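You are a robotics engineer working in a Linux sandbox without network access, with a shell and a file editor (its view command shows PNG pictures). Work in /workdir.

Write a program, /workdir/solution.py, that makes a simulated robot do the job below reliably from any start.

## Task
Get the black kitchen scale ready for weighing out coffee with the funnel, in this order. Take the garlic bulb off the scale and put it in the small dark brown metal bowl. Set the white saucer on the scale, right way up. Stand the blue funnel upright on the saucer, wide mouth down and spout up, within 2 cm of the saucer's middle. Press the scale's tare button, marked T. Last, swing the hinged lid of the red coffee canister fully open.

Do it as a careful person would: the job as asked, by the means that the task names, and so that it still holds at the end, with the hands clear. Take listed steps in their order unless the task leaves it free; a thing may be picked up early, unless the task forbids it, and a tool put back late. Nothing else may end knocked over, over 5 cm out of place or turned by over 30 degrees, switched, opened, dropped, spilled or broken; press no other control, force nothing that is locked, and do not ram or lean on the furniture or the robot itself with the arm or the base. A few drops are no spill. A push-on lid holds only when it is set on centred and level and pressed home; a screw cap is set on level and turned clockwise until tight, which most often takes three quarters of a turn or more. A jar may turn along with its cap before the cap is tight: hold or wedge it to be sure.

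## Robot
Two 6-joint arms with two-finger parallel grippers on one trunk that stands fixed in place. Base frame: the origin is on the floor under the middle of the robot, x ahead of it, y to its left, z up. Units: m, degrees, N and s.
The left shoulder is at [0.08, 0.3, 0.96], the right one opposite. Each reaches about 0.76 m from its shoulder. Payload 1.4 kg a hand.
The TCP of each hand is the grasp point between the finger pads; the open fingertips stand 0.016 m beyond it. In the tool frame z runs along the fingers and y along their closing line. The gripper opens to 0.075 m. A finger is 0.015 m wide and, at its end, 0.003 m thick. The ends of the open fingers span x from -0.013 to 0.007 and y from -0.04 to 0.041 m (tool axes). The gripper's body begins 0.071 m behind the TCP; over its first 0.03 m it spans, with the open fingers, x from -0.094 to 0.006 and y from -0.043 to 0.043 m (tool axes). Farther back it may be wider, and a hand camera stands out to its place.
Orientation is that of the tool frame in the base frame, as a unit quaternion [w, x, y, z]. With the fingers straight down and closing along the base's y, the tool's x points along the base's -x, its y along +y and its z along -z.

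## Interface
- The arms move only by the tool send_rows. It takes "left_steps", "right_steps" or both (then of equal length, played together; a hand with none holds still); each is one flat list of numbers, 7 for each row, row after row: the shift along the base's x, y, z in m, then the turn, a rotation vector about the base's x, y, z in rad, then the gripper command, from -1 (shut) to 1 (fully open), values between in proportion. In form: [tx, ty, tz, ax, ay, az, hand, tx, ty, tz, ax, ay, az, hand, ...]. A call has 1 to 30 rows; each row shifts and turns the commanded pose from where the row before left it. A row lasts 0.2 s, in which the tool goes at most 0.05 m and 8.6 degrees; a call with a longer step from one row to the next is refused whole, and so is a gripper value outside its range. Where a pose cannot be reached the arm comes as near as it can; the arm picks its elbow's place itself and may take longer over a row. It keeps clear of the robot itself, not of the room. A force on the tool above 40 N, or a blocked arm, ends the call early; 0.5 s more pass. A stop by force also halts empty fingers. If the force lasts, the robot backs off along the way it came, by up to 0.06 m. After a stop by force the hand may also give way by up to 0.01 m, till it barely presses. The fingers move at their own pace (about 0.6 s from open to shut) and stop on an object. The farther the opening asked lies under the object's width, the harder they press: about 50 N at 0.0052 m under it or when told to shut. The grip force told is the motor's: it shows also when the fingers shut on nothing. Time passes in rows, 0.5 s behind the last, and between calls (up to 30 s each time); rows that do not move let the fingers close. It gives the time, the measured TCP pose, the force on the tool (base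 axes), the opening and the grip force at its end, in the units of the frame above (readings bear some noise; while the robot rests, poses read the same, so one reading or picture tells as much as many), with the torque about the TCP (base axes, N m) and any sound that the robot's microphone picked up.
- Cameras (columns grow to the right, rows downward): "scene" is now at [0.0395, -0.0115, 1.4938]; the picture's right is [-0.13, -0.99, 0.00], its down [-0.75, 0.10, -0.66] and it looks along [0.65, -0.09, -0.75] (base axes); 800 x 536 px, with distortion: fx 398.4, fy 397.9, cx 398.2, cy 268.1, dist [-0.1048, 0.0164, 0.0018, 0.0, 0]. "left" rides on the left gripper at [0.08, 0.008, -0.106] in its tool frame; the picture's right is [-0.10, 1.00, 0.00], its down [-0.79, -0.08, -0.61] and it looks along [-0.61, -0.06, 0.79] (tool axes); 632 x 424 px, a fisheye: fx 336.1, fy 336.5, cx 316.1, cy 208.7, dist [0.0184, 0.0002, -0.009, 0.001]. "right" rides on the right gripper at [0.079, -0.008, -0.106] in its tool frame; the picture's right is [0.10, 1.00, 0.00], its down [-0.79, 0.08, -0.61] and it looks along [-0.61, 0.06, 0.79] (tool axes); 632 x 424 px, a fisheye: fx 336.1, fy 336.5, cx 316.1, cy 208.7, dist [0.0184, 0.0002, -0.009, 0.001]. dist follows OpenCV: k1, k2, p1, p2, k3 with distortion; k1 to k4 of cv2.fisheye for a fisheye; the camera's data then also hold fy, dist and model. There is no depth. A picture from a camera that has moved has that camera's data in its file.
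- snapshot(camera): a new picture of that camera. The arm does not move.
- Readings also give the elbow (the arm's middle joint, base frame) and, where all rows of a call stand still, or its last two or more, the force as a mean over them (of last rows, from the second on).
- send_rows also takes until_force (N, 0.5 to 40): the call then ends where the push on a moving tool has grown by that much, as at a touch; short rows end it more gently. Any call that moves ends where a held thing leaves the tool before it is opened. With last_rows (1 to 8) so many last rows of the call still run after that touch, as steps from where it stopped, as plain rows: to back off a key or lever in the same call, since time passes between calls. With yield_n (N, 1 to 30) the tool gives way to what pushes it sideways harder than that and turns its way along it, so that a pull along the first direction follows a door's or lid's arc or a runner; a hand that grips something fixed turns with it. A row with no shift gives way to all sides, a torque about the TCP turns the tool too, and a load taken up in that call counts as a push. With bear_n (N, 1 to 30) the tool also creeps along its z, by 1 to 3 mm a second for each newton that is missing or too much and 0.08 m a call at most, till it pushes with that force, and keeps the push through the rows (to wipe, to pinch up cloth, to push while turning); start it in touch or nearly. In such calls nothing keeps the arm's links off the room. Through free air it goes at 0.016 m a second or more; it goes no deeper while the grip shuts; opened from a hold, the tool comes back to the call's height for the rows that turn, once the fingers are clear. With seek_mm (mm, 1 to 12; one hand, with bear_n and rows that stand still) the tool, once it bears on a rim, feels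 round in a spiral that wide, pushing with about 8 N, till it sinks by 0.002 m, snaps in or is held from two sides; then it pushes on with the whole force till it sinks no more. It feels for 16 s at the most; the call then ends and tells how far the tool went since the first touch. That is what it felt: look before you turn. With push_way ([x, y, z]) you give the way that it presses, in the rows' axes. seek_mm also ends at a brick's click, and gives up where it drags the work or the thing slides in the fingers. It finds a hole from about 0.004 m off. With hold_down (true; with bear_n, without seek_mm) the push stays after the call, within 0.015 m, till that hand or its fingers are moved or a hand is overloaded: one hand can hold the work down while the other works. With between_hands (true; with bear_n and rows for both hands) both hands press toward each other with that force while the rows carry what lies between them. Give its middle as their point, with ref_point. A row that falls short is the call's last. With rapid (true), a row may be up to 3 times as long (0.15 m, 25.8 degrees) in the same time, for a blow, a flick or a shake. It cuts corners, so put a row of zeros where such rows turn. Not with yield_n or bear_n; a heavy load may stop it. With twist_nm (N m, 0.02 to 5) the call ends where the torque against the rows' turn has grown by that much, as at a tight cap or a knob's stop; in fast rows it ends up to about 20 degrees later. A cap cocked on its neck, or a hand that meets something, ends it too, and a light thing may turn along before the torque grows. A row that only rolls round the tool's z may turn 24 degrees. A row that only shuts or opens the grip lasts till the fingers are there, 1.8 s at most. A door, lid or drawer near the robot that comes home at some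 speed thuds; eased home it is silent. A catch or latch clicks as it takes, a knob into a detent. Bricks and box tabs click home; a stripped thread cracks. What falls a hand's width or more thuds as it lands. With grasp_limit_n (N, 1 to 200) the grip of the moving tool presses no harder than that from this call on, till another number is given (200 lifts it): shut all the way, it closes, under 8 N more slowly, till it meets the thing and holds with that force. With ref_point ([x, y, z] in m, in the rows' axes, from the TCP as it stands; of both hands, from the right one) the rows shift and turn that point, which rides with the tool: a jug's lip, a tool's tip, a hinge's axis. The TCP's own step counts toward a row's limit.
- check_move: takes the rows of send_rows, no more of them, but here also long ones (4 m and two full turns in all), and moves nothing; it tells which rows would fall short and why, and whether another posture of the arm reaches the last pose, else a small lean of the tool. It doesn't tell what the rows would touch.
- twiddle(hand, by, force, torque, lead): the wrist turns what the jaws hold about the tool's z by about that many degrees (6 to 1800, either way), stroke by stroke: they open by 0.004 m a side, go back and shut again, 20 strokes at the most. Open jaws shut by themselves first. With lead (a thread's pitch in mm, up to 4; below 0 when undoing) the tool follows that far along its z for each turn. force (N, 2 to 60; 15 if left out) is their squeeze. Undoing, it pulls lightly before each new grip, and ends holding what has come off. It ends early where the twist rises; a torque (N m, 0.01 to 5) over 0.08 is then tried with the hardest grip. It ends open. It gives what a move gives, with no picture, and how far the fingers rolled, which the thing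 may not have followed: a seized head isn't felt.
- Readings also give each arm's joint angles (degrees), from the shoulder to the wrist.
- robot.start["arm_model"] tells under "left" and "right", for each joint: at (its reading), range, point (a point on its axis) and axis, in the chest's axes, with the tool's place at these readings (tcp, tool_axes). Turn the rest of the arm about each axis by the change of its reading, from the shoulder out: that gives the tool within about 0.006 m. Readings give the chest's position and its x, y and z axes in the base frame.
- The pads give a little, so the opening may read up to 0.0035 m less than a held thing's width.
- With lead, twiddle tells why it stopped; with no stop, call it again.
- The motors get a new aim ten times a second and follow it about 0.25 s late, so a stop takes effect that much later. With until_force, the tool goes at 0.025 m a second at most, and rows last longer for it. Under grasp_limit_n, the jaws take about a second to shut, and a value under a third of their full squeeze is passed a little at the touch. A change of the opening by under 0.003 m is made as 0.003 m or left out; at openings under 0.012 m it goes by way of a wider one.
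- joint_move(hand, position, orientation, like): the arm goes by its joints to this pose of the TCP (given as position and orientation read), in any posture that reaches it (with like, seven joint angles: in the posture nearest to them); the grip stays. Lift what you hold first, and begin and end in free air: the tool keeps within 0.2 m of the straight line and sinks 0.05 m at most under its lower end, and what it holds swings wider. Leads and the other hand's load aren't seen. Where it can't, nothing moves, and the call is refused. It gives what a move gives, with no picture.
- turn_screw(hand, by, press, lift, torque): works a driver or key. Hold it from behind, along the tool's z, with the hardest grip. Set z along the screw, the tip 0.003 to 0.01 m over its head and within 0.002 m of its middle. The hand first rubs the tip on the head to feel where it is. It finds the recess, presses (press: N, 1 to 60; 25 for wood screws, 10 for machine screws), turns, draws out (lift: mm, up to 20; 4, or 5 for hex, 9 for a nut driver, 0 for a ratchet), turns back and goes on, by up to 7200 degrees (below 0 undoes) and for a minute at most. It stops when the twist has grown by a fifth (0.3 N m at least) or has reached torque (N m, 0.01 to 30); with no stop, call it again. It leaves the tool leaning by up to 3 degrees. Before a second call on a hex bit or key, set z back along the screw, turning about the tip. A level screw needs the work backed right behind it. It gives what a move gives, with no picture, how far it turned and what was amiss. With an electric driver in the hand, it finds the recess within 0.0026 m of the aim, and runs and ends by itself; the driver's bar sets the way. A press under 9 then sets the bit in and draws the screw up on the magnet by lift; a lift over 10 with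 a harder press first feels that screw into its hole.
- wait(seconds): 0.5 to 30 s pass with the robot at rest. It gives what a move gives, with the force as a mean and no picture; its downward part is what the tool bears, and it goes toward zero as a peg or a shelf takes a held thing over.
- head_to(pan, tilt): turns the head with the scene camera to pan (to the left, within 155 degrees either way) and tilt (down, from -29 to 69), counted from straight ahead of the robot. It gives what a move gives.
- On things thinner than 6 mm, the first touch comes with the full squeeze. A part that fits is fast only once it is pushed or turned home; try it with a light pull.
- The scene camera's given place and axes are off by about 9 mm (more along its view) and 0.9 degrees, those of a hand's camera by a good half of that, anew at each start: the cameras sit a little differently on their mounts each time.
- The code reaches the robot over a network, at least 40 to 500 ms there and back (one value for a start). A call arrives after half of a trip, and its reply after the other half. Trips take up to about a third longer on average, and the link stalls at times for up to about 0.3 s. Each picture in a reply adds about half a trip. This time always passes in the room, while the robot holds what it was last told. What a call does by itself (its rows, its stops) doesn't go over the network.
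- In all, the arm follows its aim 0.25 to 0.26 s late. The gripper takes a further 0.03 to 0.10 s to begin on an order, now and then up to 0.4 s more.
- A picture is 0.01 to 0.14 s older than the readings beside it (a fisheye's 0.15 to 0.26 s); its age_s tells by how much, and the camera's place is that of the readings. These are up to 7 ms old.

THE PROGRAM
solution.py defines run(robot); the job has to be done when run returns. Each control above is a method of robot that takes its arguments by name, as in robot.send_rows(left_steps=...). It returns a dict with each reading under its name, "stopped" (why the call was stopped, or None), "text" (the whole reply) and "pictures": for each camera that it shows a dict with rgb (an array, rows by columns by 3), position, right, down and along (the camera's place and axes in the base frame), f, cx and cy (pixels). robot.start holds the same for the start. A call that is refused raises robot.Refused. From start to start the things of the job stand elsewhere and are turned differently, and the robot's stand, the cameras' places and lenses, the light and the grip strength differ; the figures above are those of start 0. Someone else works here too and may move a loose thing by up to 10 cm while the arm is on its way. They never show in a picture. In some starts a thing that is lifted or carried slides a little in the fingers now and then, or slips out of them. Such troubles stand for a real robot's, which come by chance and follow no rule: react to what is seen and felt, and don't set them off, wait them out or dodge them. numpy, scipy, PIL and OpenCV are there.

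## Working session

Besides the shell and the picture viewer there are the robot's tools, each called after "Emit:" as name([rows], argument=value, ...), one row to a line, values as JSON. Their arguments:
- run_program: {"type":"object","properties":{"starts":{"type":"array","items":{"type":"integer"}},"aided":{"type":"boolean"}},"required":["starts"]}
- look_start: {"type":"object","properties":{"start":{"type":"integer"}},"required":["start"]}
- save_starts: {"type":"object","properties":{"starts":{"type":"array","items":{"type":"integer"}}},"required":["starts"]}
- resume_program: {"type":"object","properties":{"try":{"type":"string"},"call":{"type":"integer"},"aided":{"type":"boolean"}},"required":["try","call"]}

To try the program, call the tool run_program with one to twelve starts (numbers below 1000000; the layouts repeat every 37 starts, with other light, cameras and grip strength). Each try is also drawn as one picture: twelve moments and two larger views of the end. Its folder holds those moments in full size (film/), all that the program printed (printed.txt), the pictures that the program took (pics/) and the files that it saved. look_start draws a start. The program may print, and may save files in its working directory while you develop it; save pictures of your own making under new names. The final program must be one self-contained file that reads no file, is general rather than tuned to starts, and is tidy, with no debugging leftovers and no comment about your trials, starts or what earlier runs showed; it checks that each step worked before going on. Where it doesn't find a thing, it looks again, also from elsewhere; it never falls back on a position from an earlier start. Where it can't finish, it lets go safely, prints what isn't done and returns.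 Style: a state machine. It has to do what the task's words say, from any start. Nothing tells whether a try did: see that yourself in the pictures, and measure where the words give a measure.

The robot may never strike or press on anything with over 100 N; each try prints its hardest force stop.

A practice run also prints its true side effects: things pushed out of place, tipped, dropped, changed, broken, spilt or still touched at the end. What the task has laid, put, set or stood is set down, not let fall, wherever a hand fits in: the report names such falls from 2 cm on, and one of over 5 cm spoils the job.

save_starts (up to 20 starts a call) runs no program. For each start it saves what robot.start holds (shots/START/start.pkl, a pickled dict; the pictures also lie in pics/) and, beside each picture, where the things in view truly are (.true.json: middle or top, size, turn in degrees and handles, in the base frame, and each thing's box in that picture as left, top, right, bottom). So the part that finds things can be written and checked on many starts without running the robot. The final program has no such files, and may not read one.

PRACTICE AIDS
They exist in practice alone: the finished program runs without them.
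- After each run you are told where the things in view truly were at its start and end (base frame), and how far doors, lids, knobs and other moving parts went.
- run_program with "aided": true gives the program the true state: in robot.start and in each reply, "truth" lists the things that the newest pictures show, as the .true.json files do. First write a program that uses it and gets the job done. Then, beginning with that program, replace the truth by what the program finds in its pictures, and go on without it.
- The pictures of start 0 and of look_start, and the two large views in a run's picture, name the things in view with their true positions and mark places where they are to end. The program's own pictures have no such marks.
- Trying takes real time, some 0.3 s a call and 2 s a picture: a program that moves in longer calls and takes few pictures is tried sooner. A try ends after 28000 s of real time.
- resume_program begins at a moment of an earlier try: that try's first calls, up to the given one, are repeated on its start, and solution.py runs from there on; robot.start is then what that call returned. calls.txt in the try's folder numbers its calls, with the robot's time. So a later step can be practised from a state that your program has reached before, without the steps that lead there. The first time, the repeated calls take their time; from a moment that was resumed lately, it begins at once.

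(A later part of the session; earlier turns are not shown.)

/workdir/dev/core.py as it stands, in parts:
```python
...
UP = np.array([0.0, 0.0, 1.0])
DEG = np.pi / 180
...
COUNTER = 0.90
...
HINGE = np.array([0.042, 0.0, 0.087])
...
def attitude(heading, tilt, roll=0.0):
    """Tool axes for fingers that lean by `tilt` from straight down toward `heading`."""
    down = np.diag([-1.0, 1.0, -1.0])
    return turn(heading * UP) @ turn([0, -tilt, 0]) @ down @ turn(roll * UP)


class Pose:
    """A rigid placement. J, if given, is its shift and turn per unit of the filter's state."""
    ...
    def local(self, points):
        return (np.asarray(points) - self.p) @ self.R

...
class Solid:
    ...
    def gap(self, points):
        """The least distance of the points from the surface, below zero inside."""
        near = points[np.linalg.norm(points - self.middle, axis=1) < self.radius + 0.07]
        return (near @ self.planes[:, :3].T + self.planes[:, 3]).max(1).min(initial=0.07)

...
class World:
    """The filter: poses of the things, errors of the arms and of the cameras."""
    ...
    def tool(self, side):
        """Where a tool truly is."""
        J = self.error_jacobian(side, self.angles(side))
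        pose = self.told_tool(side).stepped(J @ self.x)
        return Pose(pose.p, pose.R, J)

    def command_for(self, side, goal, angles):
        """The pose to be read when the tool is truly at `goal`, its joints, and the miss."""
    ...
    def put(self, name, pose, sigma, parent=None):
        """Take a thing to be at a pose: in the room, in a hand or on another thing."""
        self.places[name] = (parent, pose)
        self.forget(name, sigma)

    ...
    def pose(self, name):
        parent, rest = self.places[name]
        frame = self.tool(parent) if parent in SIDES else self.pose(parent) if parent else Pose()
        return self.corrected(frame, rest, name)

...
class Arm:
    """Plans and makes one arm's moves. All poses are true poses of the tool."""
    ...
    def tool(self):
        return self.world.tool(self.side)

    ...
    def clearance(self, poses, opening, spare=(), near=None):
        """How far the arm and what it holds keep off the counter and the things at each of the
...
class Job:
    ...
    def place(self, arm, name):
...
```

```bash
cd /workdir && cat src/p4_motion.py
```

```text
# ---------------------------------------------------------------- moving

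class Setback(Exception):
    """Something did not go as planned; the state machine looks again and goes on from there."""


def between(start, goal, shift, angle):
    """Poses from `start` to `goal`, each at most this shift and angle from the one before."""
    step = start.step_to(goal)
    n = int(max(np.linalg.norm(step[:3]) / shift, np.linalg.norm(step[3:]) / angle)) + 1
    return [start.stepped(step * k / n) for k in range(1, n + 1)]


class Arm:
    """Plans and makes one arm's moves. All poses are true poses of the tool."""

    def __init__(self, side, world, call):
        self.side, self.world, self.call = side, world, call
        self.chain = world.chains[side]
        self.opening = min(world.opening(side), FULL_OPENING)
        self.commanded = world.told_tool(side)

    @property
    def tool(self):
        return self.world.tool(self.side)

    def heading_to(self, point, roll=0.0):
        """The heading at which the wrist is straight when the tool is at this point."""
        x, y = (point - self.chain.points[0])[:2]
        offset = np.linalg.norm(np.cross(self.chain.tool.p - self.chain.points[5],
                                         self.chain.axes[5]))
        return np.arctan2(y, x) - np.arcsin(np.clip(offset * np.sin(roll) / np.hypot(x, y), -1, 1))

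    def posture(self, pose, near=None):
        """Joint angles for a pose, well away from the wrist's limits, or None."""
        if near is None:
            x, y = (pose.p - self.chain.points[0])[:2]
            roll = np.arctan2(-pose.R[2, 1], -pose.R[2, 0]) if pose.R[2, 2] > -0.99 else 0.0
            near = np.array([-np.arctan2(y, x), 0.3, 1.9, 0.0, np.pi / 2, roll])
        _, angles, miss = self.world.command_for(self.side, pose, near)
        comfortable = abs(angles[4] - np.pi / 2) < 55 * DEG and angles[2] < 165 * DEG
        return angles if miss < 0.001 and comfortable else None

    def clearance(self, poses, opening, spare=(), near=None):
        """How far the arm and what it holds keep off the counter and the things at each of the
        poses. None if one of them is out of reach."""
        world, held = self.world, self.world.held_by(self.side)
        bodies = [(parts, pose) for _, parts, pose in world.hand(self.side, opening)]
        if held and held not in spare:
            bodies.append((SHAPES[held], self.tool.inverse() @ world.pose(held)))
        skin = np.vstack([pose(part.skin) for parts, pose in bodies for part in parts
                          if isinstance(part, Solid)])
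        obstacles = [(SHAPES[name], world.pose(name)) for name in world.places
                     if name != held and name not in spare]
        gaps = []
        for pose in poses:
            near = self.posture(pose, near)
            if near is None:
                return None
            forearm = self.chain.frames(near)[2](self.chain.links[2].skin)
            points = np.vstack([pose(skin), forearm])
            gaps.append(min(points[:, 2].min() - COUNTER,
                            *(part.gap(place.local(points)) for parts, place in obstacles
                              for part in parts if isinstance(part, Solid))))
        return np.array(gaps)

    def route(self, goal, margin=0.015):
        """The shortest of some detours to a pose that keeps clear of everything."""
        start = self.tool
        back = [unit((self.chain.points[0] - pose.p) * [1, 1, 0]) for pose in (start, goal)]
        middle = start.stepped(start.step_to(goal) / 2)
        across = unit(np.cross(goal.p - start.p, UP))
        ways = []
        for up in (0.0, 0.02, 0.04, 0.07, 0.11, 0.16):
            ways += [[middle.shifted(up * UP + aside * across)]
                     for aside in (0.0, 0.03, -0.03, 0.06, -0.06)]
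            ways += [[start.shifted(up * UP + away * back[0]),
                      goal.shifted(up * UP + away * back[1])] for away in (0.0, 0.05, 0.1)]

        def cost(way):
            corners = np.array([pose.p for pose in (start, *way, goal)])
            return np.linalg.norm(np.diff(corners, axis=0), axis=1).sum() + corners[:, 2].max()

        best, best_way = -np.inf, None
        for way in sorted(ways, key=cost):
            corners = [start, *way, goal]
            poses = [pose for a, b in zip(corners, corners[1:])
                     for pose in between(a, b, 0.025, 10 * DEG)]
            gaps = self.clearance(poses, self.opening, near=self.world.angles(self.side))
            if gaps is None:
                continue
            to_end = np.array([min(np.linalg.norm(pose.p - end.p) for end in (start, goal))
                               for pose in poses])
            spare = (gaps - np.minimum(margin, 0.25 * to_end)).min()
            if spare > 0:
                return corners[1:]
            if spare > best:
                best, best_way = spare, corners[1:]
        if best < -0.7 * margin:
            raise Setback(f"the {self.side} arm has no free way")
        return best_way

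    def send(self, steps, **options):
        """Play steps of the commanded pose, with the opening last asked for."""
        grip = 2 * self.opening / FULL_OPENING - 1
        for first in range(0, len(steps), 30):
            rows = steps[first:first + 30]
            flat = [float(number) for step in rows for number in (*step, grip)]
            reply = self.call("send_rows", **{self.side + "_steps": flat}, **options)
            if reply["stopped"]:
                self.commanded = self.world.told_tool(self.side)
                raise Setback(f"the {self.side} arm was stopped: {reply['stopped']}")
            for step in rows:
                self.commanded = self.commanded.stepped(step)

    def glide(self, *goals, pace=0.03, relax=False):
        """Go through poses in straight lines. The command keeps its lead over the soft arm,
        which makes up for friction and load; with `relax` it gives that lead up."""
        at = self.commanded if relax else self.world.told_tool(self.side)
        angles, steps = self.world.angles(self.side), []
        for goal in goals:
            told, angles, _ = self.world.command_for(self.side, goal, angles)
            for pose in between(at, told, pace, 7 * DEG):
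                steps.append(at.step_to(pose))
                at = pose
        self.send(steps + [np.zeros(6)])

    def lead(self):
        return self.commanded.p - self.world.told_tool(self.side).p

    def miss(self, goal):
        step = self.tool.step_to(goal)
        return max(np.linalg.norm(step[:3]), 0.06 * np.linalg.norm(step[3:]))

    def settle(self, goal, tolerance=0.002, pace=0.01):
        """Go to a pose and correct what the joints' friction leaves over."""
        for _ in range(4):
            if self.miss(goal) < tolerance or np.linalg.norm(self.lead()) > 0.025:
                break
            self.glide(goal, pace=pace)

    def travel(self, goal, pace=0.03):
        self.glide(*self.route(goal), pace=pace, relax=not self.world.held_by(self.side))

    def grip(self, opening, force=200):
        self.opening = float(np.clip(opening, 0, FULL_OPENING))
        self.send([np.zeros(6)] * 2, grasp_limit_n=force)

    def park(self):
        foot = self.chain.points[0]
        rest = Pose([foot[0] + 0.17, foot[1], COUNTER + 0.15], attitude(0, 22 * DEG))
        tool = self.tool
        if self.miss(rest) < 0.03:
            return
        if tool.p[2] < COUNTER:
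            raised = Pose([*tool.p[:2] - [0.01, 0], COUNTER + 0.09], tool.R)
            self.glide(raised, rest)
        else:
            self.travel(rest)
```

```bash
cd /workdir && cat src/p5_job.py
```

```text
# ---------------------------------------------------------------- the job

THINGS = ("canister", "funnel", "scale", "saucer", "bowl", "garlic")
HEAD_POSES = ((0, 50), (22, 48), (-22, 48))
SWINGS = np.array([0, 10, -10, 20, -20, 32, -32]) * DEG


def garlic_grasp(R):
    return Pose(0.015 * UP - R @ [0.0, 0.0, 0.007], R)


def funnel_grasp(R):
    return Pose(0.099 * UP - R @ [-0.003, 0.0, 0.002], R)


def saucer_grasp(R):
    ahead = unit(R[:, 2] * [1, 1, 0])
    lower_tip = R @ [0.0, -np.sign(R[2, 1]) * (GRIPS["saucer"].opening / 2 + 0.003), 0.016]
    return Pose(-0.054 * ahead + 0.0035 * UP - lower_tip, R)


Grip = collections.namedtuple("Grip", "sides grasp tilts rolls opening widths force")
GRIPS = {
    "garlic": Grip(("right", "left"), garlic_grasp, (25, 30, 35, 40, 44, 47, 50, 53, 56, 59), (0,), 0.075, (0.025, 0.06), 14),
    "saucer": Grip(("left", "right"), saucer_grasp, (58, 53, 48), (90, -90), 0.03, (0.001, 0.015), 40),
    "funnel": Grip(("right", "left"), funnel_grasp, (45, 50, 55, 60, 65, 70, 75), (0,), 0.05, (0.006, 0.022), 14),
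}


def heading_of(R):
    return np.arctan2(R[1, 2], R[0, 2])


def roll_of(R):
    return np.arctan2(R[2, 1], -R[2, 0])


class Job:
    def __init__(self, robot):
        self.robot, self.world = robot, World(robot.start)
        self.arms = {side: Arm(side, self.world, self.call) for side in SIDES}
        self.at_rest, self.doubted, self.handled = True, {}, set()

    def call(self, control, **arguments):
        try:
            reply = getattr(self.robot, control)(**arguments)
        except self.robot.Refused as refusal:
            raise Setback(f"{control} was refused: {refusal}")
        self.world.readings = {**self.world.readings, **reply}
        self.at_rest = control in ("wait", "snapshot")
        return reply

    def picture(self, camera):
        if not self.at_rest:
            self.call("wait", seconds=0.5)
        return Picture(camera, self.call("snapshot", camera=camera)["pictures"][camera])

    def look(self, camera):
        return self.world.observe(self.picture(camera))

    def confirm(self, camera, *names):
        """Look again, and give up the move if a thing has gone from its place. Where the same
        place was doubted before and the thing was then found there, it counts as in place."""
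        verdict = self.look(camera)
        unseen = [name for name in names if not verdict[name]]
        second = self.look("scene") if unseen else {}
        for name in unseen:
            place = self.world.pose(name).p
            again = np.linalg.norm(place - self.doubted.get(name, np.inf)) < 0.008
            if not second[name] and False in (verdict[name], second[name]) and not again:
                self.doubted[name] = place
                raise Setback(f"the {name} is not where it was")

    def find(self, picture, name):
        world = self.world
        yaw = 4 if name in ("scale", "canister") else 0
        sigma = spread([0.02, 0.02, 0.001], [0.3, 0.3, yaw])
        if name in self.handled:
            sigma = spread([0.02, 0.02, 0.012], [7, 7, 0])
        if not world.search(picture, name, COUNTER + (PAN[2] if name == "garlic" else 0), sigma):
            return False
        if name == "canister":
            world.put("lid", Pose(HINGE), np.zeros(6), "canister")
        return True

    def survey(self, things=THINGS):
        for arm in self.arms.values():
            arm.park()
        for pan, tilt in HEAD_POSES:
            self.call("head_to", pan=pan, tilt=tilt)
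            picture = self.picture("scene")
            verdict = self.world.observe(picture)
            missing = [n for n in things if not verdict.get(n) and not self.find(picture, n)]
            if not missing:
                return
        raise Setback("not found: " + ", ".join(missing))

    def attitudes(self, arm, point, tilts, rolls=(0,)):
        options = itertools.product(enumerate(SWINGS), enumerate(tilts), enumerate(rolls))
        for (_, swing), (_, tilt), (_, roll) in sorted(options, key=lambda o: 1.1 * o[0][0] + o[1][0] + 0.5 * o[2][0]):
            yield attitude(arm.heading_to(point, roll * DEG) + swing, tilt * DEG, roll * DEG)

    def target(self, name):
        """Where a thing's foot is to go, and the thing that takes it."""
        support, spot = {"garlic": ("bowl", 0.014 * UP), "saucer": ("scale", PAN - 0.001 * UP),
                         "funnel": ("saucer", 0.017 * UP)}[name]
        return self.world.pose(support)(spot), support

    def setting(self, name, held, R, target):
        thing = Pose(R=R) @ held
        part = SHAPES[name][0]
        middle = thing(part.middle) if name == "garlic" else thing.p
        return Pose(target - np.r_[middle[:2], thing(part.points)[:, 2].min()], R)

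    def plan_setting(self, arm, name, held, R, opening):
        target, support = self.target(name)
        if name == "garlic":
            options = self.attitudes(arm, target, (22, 27, 32, 37))
        else:
            axis = (R @ held.R)[:, 2]
            levelled = [turn(share * np.cross(axis, UP)) @ R for share in (1, 0.6, 0.3, 0)]
            options = (turn((arm.heading_to(target, roll_of(level)) + swing - heading_of(level)) * UP) @ level
                       for level in levelled for swing in SWINGS)
        for option in options:
            pose = self.setting(name, held, option, target)
            spare = [name, support] if name == "garlic" else [name]
            gaps = arm.clearance([pose, pose.shifted(self.hover(name))], opening, spare)
            if gaps is not None and gaps.min() > 0.002:
                return option
        return None

    def hover(self, name):
        return (0.065 if name == "garlic" else 0.02) * UP

    def way_in(self, name, R):
        return unit(-R[:, 2] * [1, 1, 0.6 if name == "saucer" else 1])

    def plan_grasp(self, name):
        grip, thing = GRIPS[name], self.world.pose(name)
        for side in grip.sides:
            arm = self.arms[side]
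            for R in self.attitudes(arm, thing.p, grip.tilts, grip.rolls):
                grasp = grip.grasp(R)
                pose = thing @ grasp
                gaps = arm.clearance([pose, pose.shifted(0.03 * UP), pose.shifted(0.07 * self.way_in(name, R))], grip.opening, [name])
                if gaps is not None and gaps.min() > 0.002 and self.plan_setting(arm, name, grasp.inverse(), R, 0.015) is not None:
                    return arm, grasp
        raise Setback(f"no arm can take the {name}")

    def pick(self, name):
        world, grip = self.world, GRIPS[name]
        arm, grasp = self.plan_grasp(name)
        if arm.opening > 0.06:
            self.look(arm.side)
        arm.opening = grip.opening
        back = self.way_in(name, grasp.R)
        arm.travel((world.pose(name) @ grasp).shifted(0.07 * back))
        for distance in (0.025, 0.0):
            self.confirm(arm.side, name)
            arm.settle((world.pose(name) @ grasp).shifted(distance * back))
        self.confirm(arm.side, name)
        arm.settle(world.pose(name) @ grasp)
        held = arm.tool.inverse() @ world.pose(name)
        self.handled.add(name)
        arm.grip(0, grip.force)
        world.put(name, held, spread(0.004, 0 if name == "garlic" else 5), arm.side)
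        self.look(arm.side)
        arm.glide(arm.tool.shifted(0.03 * UP), pace=0.01)
        world.loosen(name, spread(0.002, 0 if name == "garlic" else 3))
        self.look(arm.side)
        return arm

    def place(self, arm, name):
        world = self.world
        release = world.opening(arm.side) + 0.012

        def goal(R):
            return self.setting(name, arm.tool.inverse() @ world.pose(name), R, self.target(name)[0])

        R = self.plan_setting(arm, name, arm.tool.inverse() @ world.pose(name), arm.tool.R, release)
        arm.travel(goal(R).shifted(self.hover(name)), pace=0.02)
        world.loosen(name, spread(0.002, 0 if name == "garlic" else 3))
        self.confirm(arm.side, name, self.target(name)[1])
        arm.settle(goal(R).shifted(0.5 * self.hover(name)))
        self.look(arm.side)
        arm.settle(goal(R), pace=0.006)
        self.look(arm.side)
        rest = Pose(np.r_[world.pose(name).p[:2], self.target(name)[0][2]])
        clear = arm.tool
        arm.grip(release)
        world.put(name, rest, spread([0.005, 0.005, 0.002], [2, 2, 0]))
        if name != "garlic":
            arm.opening = GRIPS[name].opening
            clear = rest @ GRIPS[name].grasp(R)
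            arm.glide(clear, pace=0.004, relax=True)
        away = 0.07 * UP if name == "garlic" else 0.06 * self.way_in(name, R)
        arm.glide(clear.shifted(away), pace=0.01, relax=True)
        self.look(arm.side)
        arm.opening = FULL_OPENING
```

```bash
cd /workdir && cat dev/devjob.py dev/exp_all1.py solution.py dev/build.sh dev/dbg.sh dev/mo.py dev/rp.py
```

```text
import core, pickle, time, traceback, numpy as np
from core import *
from viz import overlay
np.set_printoptions(precision=1,suppress=True,linewidth=190)
N={'canister':'coffee canister','funnel':'funnel','scale':'kitchen scale','saucer':'saucer','bowl':'copper bowl','garlic':'garlic'}
def desc(p):
    z=p.R[:,2]; return '(%.0f %.0f %.0f)'%tuple(p.p*1000)+' h%.0f t%.0f r%.0f'%(np.arctan2(z[1],z[0])/DEG,np.arccos(-z[2])/DEG,np.arctan2(p.R[2,1],-p.R[2,0])/DEG)
class DevJob(Job):
    def __init__(s,robot):
        s.n=0; s.log=[('start',{},robot.start)]; s.truth={}; super().__init__(robot)
        w=s.world; ob=w.observe
        def observe(pic,names=None):
            v=ob(pic,names)
            if names is None: s.report(pic,v)
            return v
        w.observe=observe
        for a in s.arms.values():
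            def wrap(a=a,g=a.glide):
                def glide(*goals,**k):
                    try: g(*goals,**k)
                    finally:
                        e=a.tool.step_to(goals[-1]); r=w.readings
                        print(' #%d t%.0f %s ->'%(s.n,r['clock'],a.side[0]),desc(goals[-1]),'via%d'%(len(goals)-1) if len(goals)>1 else '','err',-e[:3]*1000,'%.1fdeg'%(np.linalg.norm(e[3:])/DEG),'lead',(a.lead()*1000).round(0),'F',np.array(r[a.side+'_ft_force']).round(0),'w%.1f'%(1000*w.opening(a.side)))
                a.glide=glide
            wrap()
    def call(s,control,**a):
        s.n+=1; r=super().call(control,**a); s.log.append((control,a,r))
        if r.get('truth'):
            t=r['truth']; t=t['things'] if isinstance(t,dict) else t
            s.truth={o['name']:o for o in t}
        if r['stopped']: print(' #%d STOPPED'%s.n,r['stopped'])
        if 'grasp_limit_n' in a: print(' #%d grip'%s.n,{k:r[k] for k in r if 'grip' in k})
        for k in r:
            if 'sound' in k and r[k]: print(' #%d sound'%s.n,r[k])
        return r
    def report(s,pic,v):
        w=s.world; out=''
        for n in w.places:
            p=w.pose(n); out+=' %s%s'%(n[:3],{True:'+',False:'X',None:'?'}[v.get(n)])
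            if n=='lid': out+='%.0f'%(turn_vector(w.pose('canister').R.T@p.R)[1]/DEG); continue
            t=s.truth.get(N[n])
            if t and v.get(n) is not None:
                d=(p.p-np.r_[t['centre'][:2],t['foot_top_z'][0]]-s.gauge())*1000; out+='(%.0f %.0f %.0f)'%tuple(d)
                if p.lean()>1.5*DEG or t['tilt']>1: out+='L%.0f/%.0f'%(p.lean()/DEG,t['tilt'])
        print(' #%d look %s'%(s.n,pic.camera),out,''.join('F' if x else 'x' for k,x in v.items() if 'finger' in k))
        overlay(w,pic,'o%03d.png'%s.n)
        s.snaps=getattr(s,'snaps',{}); s.snaps[s.n]=(w.x.copy(),w.P.copy(),dict(w.places),{k:x for k,x in w.readings.items() if k!='pictures'})
    def gauge(s):
        if 'kitchen scale' in s.truth: s.sc=s.truth['kitchen scale']['centre']
        if 'scale' not in s.world.places or not hasattr(s,'sc'): return 0
        return (s.world.pose('scale').p-s.sc)*[1,1,0]
    def save(s):
        pickle.dump((s.log,getattr(s,'snaps',{})),open('log.pkl','wb'))
import sys; sys.path.insert(0,'/workdir/dev')
from devjob import *
def tare(j):
    w=j.world; arm=j.arms['right']; arm.opening=0
    tip=np.array([0.0067,0,0.016])
    def at(R,h): return Pose(w.pose('scale')(TARE)+h*UP-R@tip,R)
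    for R in j.attitudes(arm,w.pose('scale')(TARE),(25,30,35,40,45)):
        g=arm.clearance([at(R,.004),at(R,.03)],0)
        if g is not None and g.min()>0.003: break
    arm.travel(at(R,.03)); j.look('right'); arm.settle(at(R,.008)); j.look('right'); arm.settle(at(R,.002),pace=.004); j.look('right')
    for k in range(4):
        arm.send([np.r_[0,0,-.004,0,0,0]]*2+[np.zeros(6)]*2); print('press',j.n,(arm.tool.p-at(R,0).p)*1000,arm.lead()*1000,w.readings['right_ft_force'],w.readings['text'][-200:] if k==0 else '',[o['now'] for n,o in j.truth.items() if 'tare' in n])
        j.look('right')
    arm.glide(at(R,.04),relax=True,pace=.01); j.look('right')
def lid(j):
    w=j.world; arm=j.arms['left']; arm.opening=0
    def at(R,phi,rho,off=0.005): return Pose(w.pose('canister')(HINGE+turn([0,phi*DEG,0])@[-rho,0,-off])-R@FINGERTIP,R)
    for R in j.attitudes(arm,w.pose('canister')(HINGE),(82,77,72),(90,-90)):
        g=arm.clearance([at(R,-5,.088),at(R,60,.07),at(R,105,.068)],0,['lid'])
        if g is not None and g.min()>0.002: break
    arm.travel(at(R,-5,.14)); j.look('left'); arm.settle(at(R,-5,.105)); j.look('left'); arm.settle(at(R,-5,.089)); j.look('left')
    for way in ([(5,.089),(15,.089)],[(25,.089),(35,.086),(45,.078)],[(55,.072),(65,.068),(75,.068)],[(85,.068),(92,.068)],[(100,.068)],[(105,.068)]):
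        arm.glide(*[at(R,*p) for p in way],pace=.006)
        w.put('lid',Pose(HINGE,turn([0,way[-1][0]*DEG,0])),spread(0,[0,8,0]),'canister'); j.look('left'); print('  lid true',[o['now'] for n,o in j.truth.items() if 'canister lid' in n])
    arm.glide(arm.tool.shifted([-.06,0,0]),relax=True,pace=.01); j.look('left')
def run(robot):
    sys.stdout=open('debug.txt','w')
    j=DevJob(robot); w=j.world
    try:
        things=list(THINGS)
        for name in ('garlic','saucer','funnel'):
            for k in range(2):
                try:
                    j.survey(things); print('==',name)
                    arm=j.pick(name); j.place(arm,name); break
                except Setback as e:
                    print('SETBACK',e)
                    if w.places.get(name,[0])[0]: raise
            if name=='garlic': things.remove(name); w.drop(name)
        j.survey(things); print('== tare'); tare(j); j.survey(things); print('== lid'); lid(j); j.survey(things)
    except Exception: traceback.print_exc(file=sys.stdout)
    j.save(); sys.stdout.flush()
import sys; sys.path.insert(0,'/workdir/dev')
from devjob import *
def can(j):
    c=j.truth.get('coffee canister',{}); l=j.truth.get('coffee canister lid',{})
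    return 'can',c.get('centre'),c.get('tilt'),'lid',l.get('now'),l.get('handles')
def lid(j):
    w=j.world; arm=j.arms['left']; j.look('left'); arm.opening=0
    def at(R,phi,rho,off=0.005): return Pose(w.pose('canister')(HINGE+turn([0,phi*DEG,0])@[-rho,0,-off])-R@FINGERTIP,R)
    for R in j.attitudes(arm,w.pose('canister')(HINGE),(88,82,77,72),(90,-90)):
        g=arm.clearance([at(R,-5,.088),at(R,60,.07),at(R,105,.068)],0,['lid'])
        if g is not None and g.min()>0.002: break
    arm.travel(at(R,-5,.14)); j.look('left'); arm.settle(at(R,-5,.105)); j.look('left'); arm.settle(at(R,-5,.089))
    p0=arm.tool.p
    for k in range(8):
        arm.send([np.r_[-0.0005,0,.003,0,0,0]]*2+[np.zeros(6)]*2); j.picture('left')
        print('LIFT',(arm.tool.p-p0)*1000,'lead',arm.lead()*1000,w.readings['left_ft_force'],*can(j))
        if arm.tool.p[2]-p0[2]>0.018: break
    arm.glide(at(R,-8,.095),relax=True,pace=.005); j.picture('left'); print(*can(j))
def run(robot):
    sys.stdout=open('debug.txt','w')
    j=DevJob(robot); w=j.world
    try:
        j.survey(); print('== lid'); lid(j)
    except Exception: traceback.print_exc(file=sys.stdout)
    j.save(); sys.stdout.flush()
cat /workdir/src/p[0-9]_*.py > /workdir/dev/core.py
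# dbg.sh RUN FROM-PATTERN [N]
f=$(ls -d /workdir/runs/$1* | head -1)/debug.txt
sed -n "/$2/,\$p" $f | head -${3:-60} | cut -c1-${4:-170}
import sys
from PIL import Image, ImageDraw
# mo.py RUN COLS SCALE n1 n2 ...   (overlays; a name is taken as a file)
import glob
run=glob.glob('/workdir/runs/'+sys.argv[1]+'*')[0]; cols=int(sys.argv[2]); sc=float(sys.argv[3]); ims=[]
for n in sys.argv[4:]:
    n,*crop=n.split(':')
    im=Image.open(f'{run}/o{int(n):03d}.png' if n.isdigit() else f'{run}/{n}').convert('RGB')
    if im.size==(632,424): im=im.rotate(180)
    if crop: im=im.crop(tuple(int(x) for x in crop[0].split(',')))
    elif im.size==(1600,1072): im=im.crop((168,150,1432,998))
    im=im.resize((int(im.width*sc),int(im.height*sc)),Image.LANCZOS); ImageDraw.Draw(im).text((3,3),n,fill=(255,255,0)); ims.append(im)
w=max(i.width for i in ims);h=max(i.height for i in ims)
M=Image.new('RGB',(w*cols,h*((len(ims)+cols-1)//cols)))
for k,i in enumerate(ims): M.paste(i,((k%cols)*w,(k//cols)*h))
M.save('/workdir/pics/m.png')
import pickle,glob,sys,copy
from core import *
from viz import *
np.set_printoptions(precision=2,suppress=True,linewidth=170)
class Run:
    def __init__(s,run):
        s.dir=glob.glob('/workdir/runs/'+run+'*')[0]; s.log,s.snaps=pickle.load(open(s.dir+'/log.pkl','rb'))
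    def pic(s,n):
        c,a,r=s.log[n]; return Picture(a['camera'],r['pictures'][a['camera']])
    def at(s,n):
        w=World(s.log[0][2]); x,P,pl,r=s.snaps[n]; w.x,w.P,w.places,w.readings=x.copy(),P.copy(),dict(pl),r
        w.pictured_at={k:w.angles(k) for k in SIDES}
        return w,s.pic(n)
def detail(w,pic,name):
    for t in w.traces(pic,{name})[name]:
        off,found=pic.find_edges(t.part.cue,t.pixels,t.normals,5)
        print(' ',t.part.cue,len(off),'sig',t.sigma.mean().round(2),' '.join('%.1f'%o if f else '-' for o,f in zip(off[::2],found[::2])))
```

Emit:
look_start(start=7)

```text
clock: 0.0
left_position: [0.3013, 0.2435, 1.0335]
left_orientation: [0.007, -0.001, 1.0, -0.006]
left_ft_force: [0.2, 0.0, 0.0]
left_torque: [0.02, 0.0, -0.01]
left_grip_width: 0.0749
left_gripper_force: 0.1
left_joint angles: [10.9, 4.3, 0.0, 87.7, 87.0, 89.5, 11.0]
left_elbow: [0.099, 0.292, 1.2231]
right_position: [0.4962, -0.3005, 1.0341]
right_orientation: [0.245, -0.001, 0.969, 0.004]
right_ft_force: [-0.9, 0.4, 0.8]
right_torque: [0.01, 0.01, 0.0]
right_grip_width: 0.0749
right_gripper_force: 0.0
right_joint angles: [-0.3, 21.2, 0.0, 68.7, 61.7, 89.4, -0.2]
right_elbow: [0.1759, -0.2999, 1.206]
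chest position: [0.0, -0.0001, 0.9599]
chest axes: [[1.0, 0.0, 0.0], [0.0, 1.0, 0.0], [0.0, 0.0, 1.0]]
head pan, tilt: [-0.6, 53.2]
pictures: runs/013_start7/pics/000_scene.png, runs/013_start7/pics/000_right.png, runs/013_start7/pics/000_left.png
```

```bash
cd /workdir && cat shots/1/*scene*.true.json 2>/dev/null | head -c 5000; ls shots/1 shots/1/pics; cat dev/t10.py
```

```text
shots/1:
pics
start.pkl

shots/1/pics:
000_left.json
000_left.png
000_left.true.json
000_right.json
000_right.png
000_right.true.json
000_scene.json
000_scene.png
000_scene.true.json
import json,numpy as np
N={'canister':'coffee canister','funnel':'funnel','scale':'kitchen scale','saucer':'saucer','bowl':'copper bowl','garlic':'garlic'}
L=np.array([.06,.3]);R=np.array([.06,-.3])
for s in range(37):
    T={o['name']:o for o in json.load(open(f'../shots/{s}/pics/000_scene.true.json'))['things']}
    P={n:np.array(T[N[n]]['centre'][:2]) if N[n] in T else np.full(2,np.nan) for n in N}
    d=lambda p,a:np.hypot(*(p-a))
    pan=P['scale']+[.018,0]
    print(s,'sc',P['scale'],'gar',(P['garlic']-P['scale']).round(3),'R%.3f L%.3f'%(d(P['garlic'],R),d(P['garlic'],L)),'bowl R%.3f'%d(P['bowl'],R),'fun R%.3f'%d(P['funnel'],R),'pan R%.3f L%.3f'%(d(pan,R),d(pan,L)),'hinge L%.3f'%d(P['canister']+[.042,0],L),'sau',(P['saucer']-P['scale']).round(2),'L%.3f'%d(P['saucer'],L))
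```

View /workdir/runs/013_start7/pics/000_scene.png

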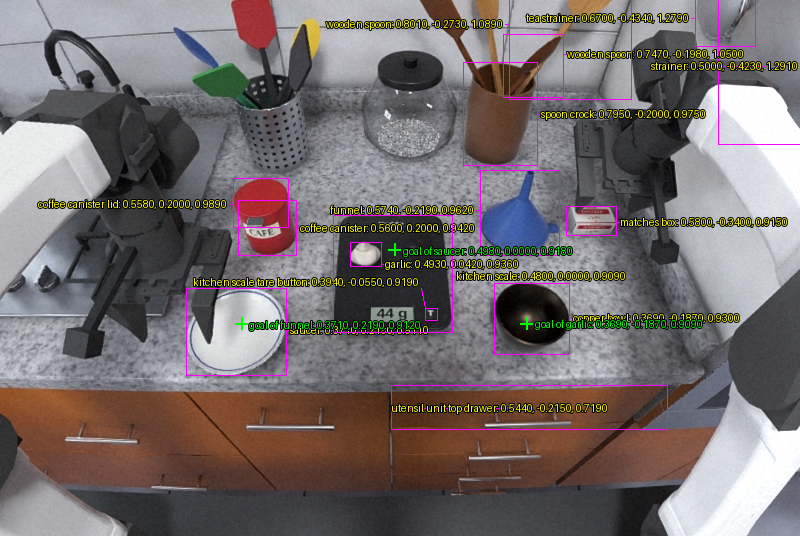

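```bash
cd /workdir && python3 -c "
import json
t=json.load(open('shots/1/pics/000_scene.true.json'))
for o in t['things']: print({k:v for k,v in o.items() if k!='box'})
print({k:v for k,v in t.items() if k!='things'})
"; cd dev; python3 t10.py | cut -c1-150; ls ../runs/012_start2 ../runs/012_start2/pics
```

```text
{'name': 'garlic', 'centre': [0.638, -0.026, 0.936], 'size': [0.048, 0.048, 0.036], 'yaw': 109.0, 'tilt': 0, 'foot_top_z': [0.918, 0.954]}
{'name': 'copper bowl', 'centre': [0.505, -0.315, 0.93], 'size': [0.1, 0.095, 0.061], 'yaw': -76.0, 'tilt': 0, 'foot_top_z': [0.9, 0.961]}
{'name': 'saucer', 'centre': [0.48, 0.245, 0.911], 'size': [0.14, 0.14, 0.023], 'yaw': -112.0, 'tilt': 0, 'foot_top_z': [0.9, 0.923]}
{'name': 'kitchen scale pan', 'top': [0.598, 0.0, 0.918], 'size': [0.146, 0.14], 'yaw': -90.0}
{'name': 'funnel', 'centre': [0.674, -0.181, 0.962], 'size': [0.135, 0.115, 0.125], 'yaw': -90.0, 'tilt': 0, 'foot_top_z': [0.9, 1.025]}
{'name': 'kitchen scale tare button', 'centre': [0.494, -0.055, 0.919], 'handles': [[0.494, -0.055, 0.921]], 'moves': 'slides', 'axis': [0.0, 0.0, -1.0], 'now': -0.0, 'shut_open': [0.0, 0.002]}
{'name': 'coffee canister lid', 'centre': [0.658, 0.2, 0.989], 'handles': [[0.61, 0.2, 0.988]], 'moves': 'turns', 'axis': [0.0, 1.0, 0.0], 'pivot': [0.702, 0.2, 0.987], 'now': -0.0, 'shut_open': [0.0, 105.0]}
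{'name': 'silicone pot grip', 'centre': [0.35, -0.542, 1.051], 'size': [0.076, 0.041, 0.118], 'yaw': -90.0, 'tilt': 0, 'foot_top_z': [0.992, 1.11]}
{'name': 'front right gas knob', 'centre': [0.56, 0.55, 0.919], 'handles': [[0.56, 0.55, 0.928]], 'moves': 'turns', 'axis': [0.0, 0.0, -1.0], 'pivot': [0.56, 0.55, 0.908], 'now': 0.0, 'shut_open': [0.0, 180.0]}
{'name': 'coffee canister', 'centre': [0.66, 0.2, 0.942], 'size': [0.08, 0.08, 0.085], 'yaw': -90.0, 'tilt': 0, 'foot_top_z': [0.9, 0.985]}
{'name': 'silicone pot grip', 'centre': [0.35, -0.626, 1.051], 'size': [0.076, 0.041, 0.118], 'yaw': -90.0, 'tilt': 0, 'foot_top_z': [0.992, 1.11]}
{'name': 'matches box', 'centre': [0.68, -0.34, 0.915], 'size': [0.07, 0.04, 0.03], 'yaw': -90.0, 'tilt': 0, 'foot_top_z': [0.9, 0.93]}
{'name': 'utensil unit top drawer', 'centre': [0.644, -0.215, 0.719], 'handles': [[0.388, -0.215, 0.752]], 'moves': 'slides', 'axis': [-1.0, 0.0, 0.0], 'now': 0.0, 'shut_open': [0.0, 0.43]}
{'name': 'back right gas knob', 'centre': [0.56, 0.613, 0.919], 'handles': [[0.56, 0.613, 0.928]], 'moves': 'turns', 'axis': [0.0, 0.0, -1.0], 'pivot': [0.56, 0.613, 0.908], 'now': 0.0, 'shut_open': [0.0, 180.0]}
{'name': 'kitchen scale', 'centre': [0.58, 0.0, 0.909], 'size': [0.17, 0.22, 0.018], 'yaw': -90.0, 'tilt': 0, 'foot_top_z': [0.9, 0.918]}
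{'name': 'oven function knob', 'centre': [0.391, -0.577, 1.18], 'handles': [[0.384, -0.577, 1.18]], 'moves': 'turns', 'axis': [1.0, 0.0, 0.0], 'pivot': [0.399, -0.577, 1.18], 'now': 0.0, 'shut_open': [0.0, 120.0]}
{'time_s': 0.0}
0 sc [0.63 0.05] gar [0.007 0.026] R0.689 L0.619 bowl R0.471 fun R0.689 pan R0.684 L0.639 hinge L0.694 sau [-0.12  0.21] L0.452
1 sc [0.58 0.  ] gar [ 0.058 -0.026] R0.640 L0.664 bowl R0.445 fun R0.625 pan R0.616 L0.616 hinge L0.650 sau [-0.1   0.24] L0.424
2 sc [0.58 0.  ] gar [0.052 0.006] R0.649 L0.643 bowl R0.395 fun R0.578 pan R0.616 L0.616 hinge L0.650 sau [-0.12  0.28] L0.401
3 sc [ 0.58 -0.05] gar [0.019 0.019] R0.602 L0.633 bowl R0.409 fun R0.562 pan R0.593 L0.642 hinge L0.659 sau [-0.11  0.26] L0.424
4 sc [0.58 0.05] gar [-0.021 -0.026] R0.595 L0.570 bowl R0.455 fun R0.580 pan R0.642 L0.593 hinge L0.644 sau [-0.05  0.19] L0.469
5 sc [0.58 0.  ] gar [-0.006 -0.034] R0.579 L0.613 bowl R0.398 fun R0.615 pan R0.616 L0.616 hinge L0.650 sau [-0.09  0.2 ] L0.440
6 sc [0.58 0.  ] gar [0.03  0.055] R0.655 L0.602 bowl R0.405 fun R0.575 pan R0.616 L0.616 hinge L0.650 sau [-0.08  0.18] L0.458
7 sc [0.48 0.  ] gar [0.013 0.042] R0.552 L0.504 bowl R0.329 fun R0.520 pan R0.531 L0.531 hinge L0.551 sau [-0.11  0.22] L0.321
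8 sc [0.48 0.  ] gar [0.041 0.062] R0.586 L0.519 bowl R0.363 fun R0.516 pan R0.531 L0.531 hinge L0.551 sau [-0.1   0.21] L0.334
9 sc [0.58 0.  ] gar [-0.007  0.042] R0.617 L0.574 bowl R0.436 fun R0.597 pan R0.616 L0.616 hinge L0.650 sau [-0.12  0.18] L0.421
10 sc [0.58 0.05] gar [-0.056  0.034] R0.602 L0.512 bowl R0.440 fun R0.624 pan R0.642 L0.593 hinge L0.644 sau [-0.08  0.24] L0.438
11 sc [0.58 0.  ] gar [ 0.011 -0.011] R0.605 L0.615 bowl R0.427 fun R0.607 pan R0.616 L0.616 hinge L0.650 sau [-0.1   0.26] L0.422
12 sc [0.63 0.  ] gar [-0.023 -0.035] R0.608 L0.641 bowl R0.475 fun R0.662 pan R0.660 L0.660 hinge L0.699 sau [-0.1   0.24] L0.475
13 sc [0.58 0.  ] gar [-0.058  0.024] R0.564 L0.538 bowl R0.393 fun R0.571 pan R0.616 L0.616 hinge L0.650 sau [-0.05  0.24] L0.470
14 sc [0.58 0.05] gar [ 0.007 -0.059] R0.602 L0.611 bowl R0.465 fun R0.606 pan R0.642 L0.593 hinge L0.644 sau [-0.08  0.27] L0.441
15 sc [ 0.53 -0.05] gar [ 0.084 -0.045] R0.591 L0.680 bowl R0.383 fun R0.568 pan R0.548 L0.601 hinge L0.611 sau [-0.1   0.26] L0.384
16 sc [0.53 0.  ] gar [ 0.011 -0.011] R0.561 L0.573 bowl R0.382 fun R0.489 pan R0.573 L0.573 hinge L0.600 sau [-0.09  0.22] L0.384
17 sc [ 0.58 -0.05] gar [-0.055 -0.014] R0.521 L0.591 bowl R0.401 fun R0.561 pan R0.593 L0.642 hinge L0.659 sau [-0.1   0.19] L0.445
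18 sc [0.58 0.  ] gar [0.    0.047] R0.625 L0.578 bowl R0.401 fun R0.599 pan R0.616 L0.616 hinge L0.650 sau [-0.07  0.2 ] L0.463
19 sc [0.63 0.05] gar [0.038 0.052] R0.729 L0.639 bowl R0.475 fun R0.615 pan R0.684 L0.639 hinge L0.694 sau [-0.08  0.28] L0.488
20 sc [ 0.53 -0.05] gar [-0.048 -0.004] R0.488 L0.551 bowl R0.364 fun R0.539 pan R0.548 L0.601 hinge L0.611 sau [-0.1   0.21] L0.394
21 sc [ 0.58 -0.05] gar [0.077 0.038] R0.663 L0.674 bowl R0.398 fun R0.605 pan R0.593 L0.642 hinge L0.659 sau [-0.07  0.23] L0.468
22 sc [0.58 0.1 ] gar [-0.033 -0.015] R0.621 L0.532 bowl R0.399 fun R0.641 pan R0.670 L0.574 hinge L0.642 sau [-0.07  0.28] L0.460
23 sc [0.63 0.05] gar [-0.031 -0.005] R0.640 L0.596 bowl R0.464 fun R0.628 pan R0.684 L0.639 hinge L0.694 sau [-0.11  0.2 ] L0.462
24 sc [0.58 0.05] gar [ 0.047 -0.051] R0.641 L0.642 bowl R0.428 fun R0.633 pan R0.642 L0.593 hinge L0.644 sau [-0.09  0.24] L0.427
25 sc [ 0.58 -0.05] gar [-0.044  0.047] R0.561 L0.564 bowl R0.391 fun R0.594 pan R0.593 L0.642 hinge L0.659 sau [-0.1   0.25] L0.427
26 sc [0.58 0.  ] gar [ 0.077 -0.016] R0.661 L0.675 bowl R0.434 fun R0.615 pan R0.616 L0.616 hinge L0.650 sau [-0.11  0.26] L0.412
27 sc [0.58 0.  ] gar [0.029 0.064] R0.659 L0.598 bowl R0.426 fun R0.627 pan R0.616 L0.616 hinge L0.650 sau [-0.11  0.21] L0.419
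28 sc [ 0.58 -0.05] gar [ 0.083 -0.034] R0.641 L0.715 bowl R0.391 fun R0.523 pan R0.593 L0.642 hinge L0.659 sau [-0.1   0.18] L0.449
29 sc [0.58 0.05] gar [0.03 0.06] R0.686 L0.582 bowl R0.412 fun R0.566 pan R0.642 L0.593 hinge L0.644 sau [-0.07  0.2 ] L0.456
30 sc [0.58 0.  ] gar [-0.028 -0.022] R0.565 L0.588 bowl R0.437 fun R0.568 pan R0.616 L0.616 hinge L0.650 sau [-0.1   0.19] L0.433
31 sc [ 0.58 -0.05] gar [ 0.06  -0.038] R0.618 L0.698 bowl R0.409 fun R0.580 pan R0.593 L0.642 hinge L0.659 sau [-0.08  0.19] L0.466
32 sc [0.58 0.  ] gar [ 0.044 -0.051] R0.617 L0.664 bowl R0.463 fun R0.525 pan R0.616 L0.616 hinge L0.650 sau [-0.11  0.22] L0.416
33 sc [0.58 0.  ] gar [ 0.046 -0.036] R0.625 L0.658 bowl R0.432 fun R0.605 pan R0.616 L0.616 hinge L0.650 sau [-0.1   0.25] L0.427
34 sc [0.63 0.  ] gar [-0.051 -0.007] R0.596 L0.603 bowl R0.496 fun R0.672 pan R0.660 L0.660 hinge L0.699 sau [-0.07  0.25] L0.504
35 sc [0.58 0.05] gar [-0.045 -0.025] R0.576 L0.549 bowl R0.456 fun R0.596 pan R0.642 L0.593 hinge L0.644 sau [-0.05  0.18] L0.479
36 sc [0.58 0.05] gar [-0.045 -0.046] R0.564 L0.560 bowl R0.402 fun R0.588 pan R0.642 L0.593 hinge L0.644 sau [-0.06  0.22] L0.457
../runs/012_start2:
calls.txt
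debug.txt
film
film.png
log.pkl
o005.png
o006.png
o009.png
o013.png
pics
printed.txt
solution.py

../runs/012_start2/pics:
000_left.json
000_left.png
000_right.json
000_right.png
000_scene.json
000_scene.png
006_scene.json
006_scene.png
007_left.json
007_left.png
011_left.json
011_left.png
016_left.json
016_left.png
020_left.json
020_left.png
024_left.json
024_left.png
027_left.json
027_left.png
031_left.json
031_left.png
034_left.json
034_left.png
038_left.json
038_left.png
041_left.json
041_left.png
045_left.json
045_left.png
```

```bash
cd /workdir && python3 - <<'E'
s=open('src/p4_motion.py').read()
s=s.replace("""            gaps.append(min(points[:, 2].min() - COUNTER,
                            *(part.gap(place.local(points)) for parts, place in obstacles
                              for part in parts if isinstance(part, Solid))))""","""            gaps.append(min([points[:, 2].min() - COUNTER]
                            + [part.gap(place.local(points)) for parts, place in obstacles
                               for part in parts if isinstance(part, Solid)]))""")
open('src/p4_motion.py','w').write(s)
E
sh dev/build.sh; cd dev; cat > t17.py <<'E'
import pickle,core
from core import *
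np.set_printoptions(precision=0,suppress=True,linewidth=170)
st=pickle.load(open('../shots/1/start.pkl','rb'))
w=World(st); L=Arm('left',w,None); Rr=Arm('right',w,None)
def hold(h,t,z,a=0.0135):
    R=attitude(h*DEG,t*DEG); ah=np.array([np.cos(h*DEG),np.sin(h*DEG),0])
    return Pose(-a*ah+z*UP-R@[-0.0046,0,0.016],R)
for can in [(0.56,0.2),(0.66,0.2),(0.66,0.15),(0.66,0.3),(0.71,0.2),(0.71,0.25),(0.55,0.25)]:
    w.put('canister',Pose([*can,.9]),np.zeros(6)); w.put('lid',Pose(HINGE),np.zeros(6),'canister')
    print(can)
    for t,z in((50,.03),(55,.035),(60,.042),(65,.05),(70,.058),(75,.066)):
        out=[]
        for h in (-55,-60,-65,-70,-75,-80,-90):
            p=w.pose('canister')@hold(h,t,z)
            x,y=(p.p-p.R[:,2]*.186-L.chain.points[0])[:2]
            near=np.array([-np.arctan2(y,x),0.6,1.2,0.3,np.pi/2+.6,0])
            _,q,m=w.command_for('left',p,near)
            g=L.clearance([p],.075,['canister'],q)
            out.append('%s%4.0f/%3.0f/%3.0f'%(' ' if m<.001 else '!',q[2]/DEG,q[4]/DEG,g[0]*1000 if g is not None else np.nan))
        print('  t',t,*out)
print(L.chain.points*1000,L.chain.tool.p*1000,L.chain.limits/DEG)
E
python3 t17.py
```

```text
(0.56, 0.2)
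  t 50    90/ 51/ -2    85/ 48/ -2    79/ 45/ -2    71/ 43/ -2    63/ 41/ -0    53/ 40/  2 !  24/ 40/nan
  t 55    95/ 47/  0    89/ 43/  0    83/ 40/  0    75/ 38/  0    66/ 36/  4    55/ 35/  5 !  24/ 35/nan
  t 60    99/ 43/ -1    93/ 39/  0    86/ 36/  0    78/ 33/nan    68/ 31/nan    56/ 30/nan !  24/ 30/nan
  t 65   103/ 39/ -0    97/ 34/nan    90/ 31/nan    81/ 28/nan    70/ 26/nan    56/ 25/nan !  24/ 26/nan
  t 70   107/ 35/nan   101/ 30/nan    94/ 26/nan    85/ 23/nan    73/ 21/nan    57/ 20/nan !  24/ 21/nan
  t 75   111/ 32/nan   106/ 27/nan    98/ 22/nan    89/ 19/nan    75/ 16/nan    57/ 15/nan !  24/ 17/nan
(0.66, 0.2)
  t 50    44/ 51/ -2    28/ 48/ -2 !  24/ 45/nan !  24/ 43/nan !  24/ 42/nan !  24/ 41/nan !  24/ 40/nan
  t 55    54/ 47/  0    42/ 44/  0 !  24/ 41/nan !  24/ 38/nan !  24/ 37/nan !  24/ 36/nan !  24/ 35/nan
  t 60    62/ 43/ -1    51/ 39/  0    35/ 36/  0 !  24/ 34/nan !  24/ 32/nan !  24/ 31/nan !  24/ 31/nan
  t 65    68/ 39/ -0    59/ 35/ -0    45/ 32/nan !  24/ 29/nan !  24/ 27/nan !  24/ 26/nan !  24/ 26/nan
  t 70    74/ 36/ -1    66/ 31/nan    53/ 27/nan    31/ 24/nan !  24/ 22/nan !  24/ 20/nan !  24/ 21/nan
  t 75    80/ 33/nan    72/ 28/nan    61/ 23/nan    44/ 20/nan !  24/ 17/nan !  24/ 15/nan !  24/ 17/nan
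(0.66, 0.15)
  t 50    46/ 54/ -2    34/ 51/ -2 !  24/ 48/nan !  24/ 45/nan !  24/ 43/nan !  24/ 42/nan !  24/ 40/nan
  t 55    56/ 50/  0    47/ 47/  0    30/ 43/  0 !  24/ 41/nan !  24/ 38/nan !  24/ 37/nan !  24/ 35/nan
  t 60    64/ 47/ -1    56/ 43/  0    43/ 39/  0 !  24/ 36/nan !  24/ 33/nan !  24/ 32/nan !  24/ 30/nan
  t 65    71/ 44/ -0    63/ 39/ -0    52/ 35/  1    35/ 31/nan !  24/ 29/nan !  24/ 27/nan !  24/ 25/nan
  t 70    77/ 41/ -1    69/ 36/ -1    60/ 31/nan    46/ 27/nan !  24/ 24/nan !  24/ 22/nan !  24/ 20/nan
  t 75    82/ 38/ -6    75/ 33/nan    67/ 28/nan    55/ 23/nan    33/ 20/nan !  24/ 17/nan !  24/ 15/nan
(0.66, 0.3)
  t 50 !  24/ 45/nan !  24/ 43/nan !  24/ 42/nan !  24/ 41/nan !  24/ 40/nan !  24/ 40/nan !  24/ 42/nan
  t 55    34/ 41/  0 !  24/ 39/nan !  24/ 37/nan !  24/ 36/nan !  24/ 35/nan !  24/ 35/nan !  24/ 37/nan
  t 60    44/ 36/ -1 !  24/ 34/nan !  24/ 32/nan !  24/ 31/nan !  24/ 30/nan !  24/ 30/nan !  24/ 33/nan
  t 65    52/ 32/nan    31/ 29/nan !  24/ 27/nan !  24/ 26/nan !  24/ 25/nan !  24/ 26/nan !  24/ 29/nan
  t 70    59/ 28/nan    42/ 24/nan !  24/ 22/nan !  24/ 20/nan !  24/ 20/nan !  24/ 21/nan !  24/ 25/nan
  t 75    66/ 24/nan    52/ 20/nan !  24/ 17/nan !  24/ 15/nan !  24/ 15/nan !  24/ 17/nan !  24/ 21/nan
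(0.71, 0.2)
  t 50 !  24/ 51/nan !  24/ 48/nan !  24/ 46/nan !  24/ 44/nan !  24/ 42/nan !  24/ 41/nan !  24/ 40/nan
  t 55 !  24/ 47/nan !  24/ 44/nan !  24/ 41/nan !  24/ 39/nan !  24/ 37/nan !  24/ 36/nan !  24/ 35/nan
  t 60 !  24/ 43/nan !  24/ 40/nan !  24/ 36/nan !  24/ 34/nan !  24/ 32/nan !  24/ 31/nan !  24/ 31/nan
  t 65    37/ 40/ -0 !  24/ 35/nan !  24/ 32/nan !  24/ 29/nan !  24/ 27/nan !  24/ 26/nan !  24/ 26/nan
  t 70    48/ 36/ -1    30/ 32/nan !  24/ 28/nan !  24/ 25/nan !  24/ 22/nan !  24/ 21/nan !  24/ 21/nan
  t 75    57/ 33/nan    44/ 28/nan !  24/ 24/nan !  24/ 20/nan !  24/ 18/nan !  24/ 16/nan !  24/ 17/nan
(0.71, 0.25)
  t 50 !  24/ 48/nan !  24/ 46/nan !  24/ 44/nan !  24/ 42/nan !  24/ 41/nan !  24/ 40/nan !  24/ 41/nan
  t 55 !  24/ 44/nan !  24/ 41/nan !  24/ 39/nan !  24/ 37/nan !  24/ 36/nan !  24/ 35/nan !  24/ 36/nan
  t 60 !  24/ 40/nan !  24/ 37/nan !  24/ 34/nan !  24/ 32/nan !  24/ 31/nan !  24/ 30/nan !  24/ 31/nan
  t 65 !  24/ 36/nan !  24/ 32/nan !  24/ 29/nan !  24/ 27/nan !  24/ 26/nan !  24/ 25/nan !  24/ 27/nan
  t 70    39/ 32/nan !  24/ 28/nan !  24/ 25/nan !  24/ 22/nan !  24/ 21/nan !  24/ 20/nan !  24/ 23/nan
  t 75    50/ 29/nan    30/ 24/nan !  24/ 21/nan !  24/ 18/nan !  24/ 16/nan !  24/ 16/nan !  24/ 19/nan
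(0.55, 0.25)
  t 50    90/ 47/ -2    84/ 45/ -2    77/ 43/ -2    70/ 41/ -2    61/ 40/ -0    50/ 40/  2 !  24/ 41/nan
  t 55    94/ 43/  0    87/ 40/  0    80/ 38/  0    72/ 36/  0    62/ 35/  4    49/ 35/  5 !  24/ 36/nan
  t 60    97/ 38/ -1    91/ 35/nan    83/ 33/nan    74/ 31/nan    62/ 30/nan    48/ 30/nan !  24/ 32/nan
  t 65   101/ 34/nan    94/ 30/nan    85/ 28/nan    75/ 26/nan    62/ 25/nan !  46/ 25/nan !  24/ 28/nan
  t 70   105/ 29/nan    98/ 26/nan    88/ 23/nan    77/ 21/nan    62/ 20/nan !  42/ 20/nan !  24/ 23/nan
  t 75   109/ 26/nan   102/ 21/nan    92/ 18/nan    79/ 16/nan    61/ 15/nan !  34/ 16/nan !  24/ 19/nan
[[  60.  300.  919.]
 [  80.  300.  960.]
 [ 116.  300. 1222.]
 [ 349.  302. 1125.]
 [ 389.  302. 1051.]
 [ 350.  302. 1016.]] [306. 302. 885.] [[-148.  173.]
 [ -88.  118.]
 [   2.  175.]
 [ -88.   88.]
 [   2.  178.]
 [-118.  118.]]
```

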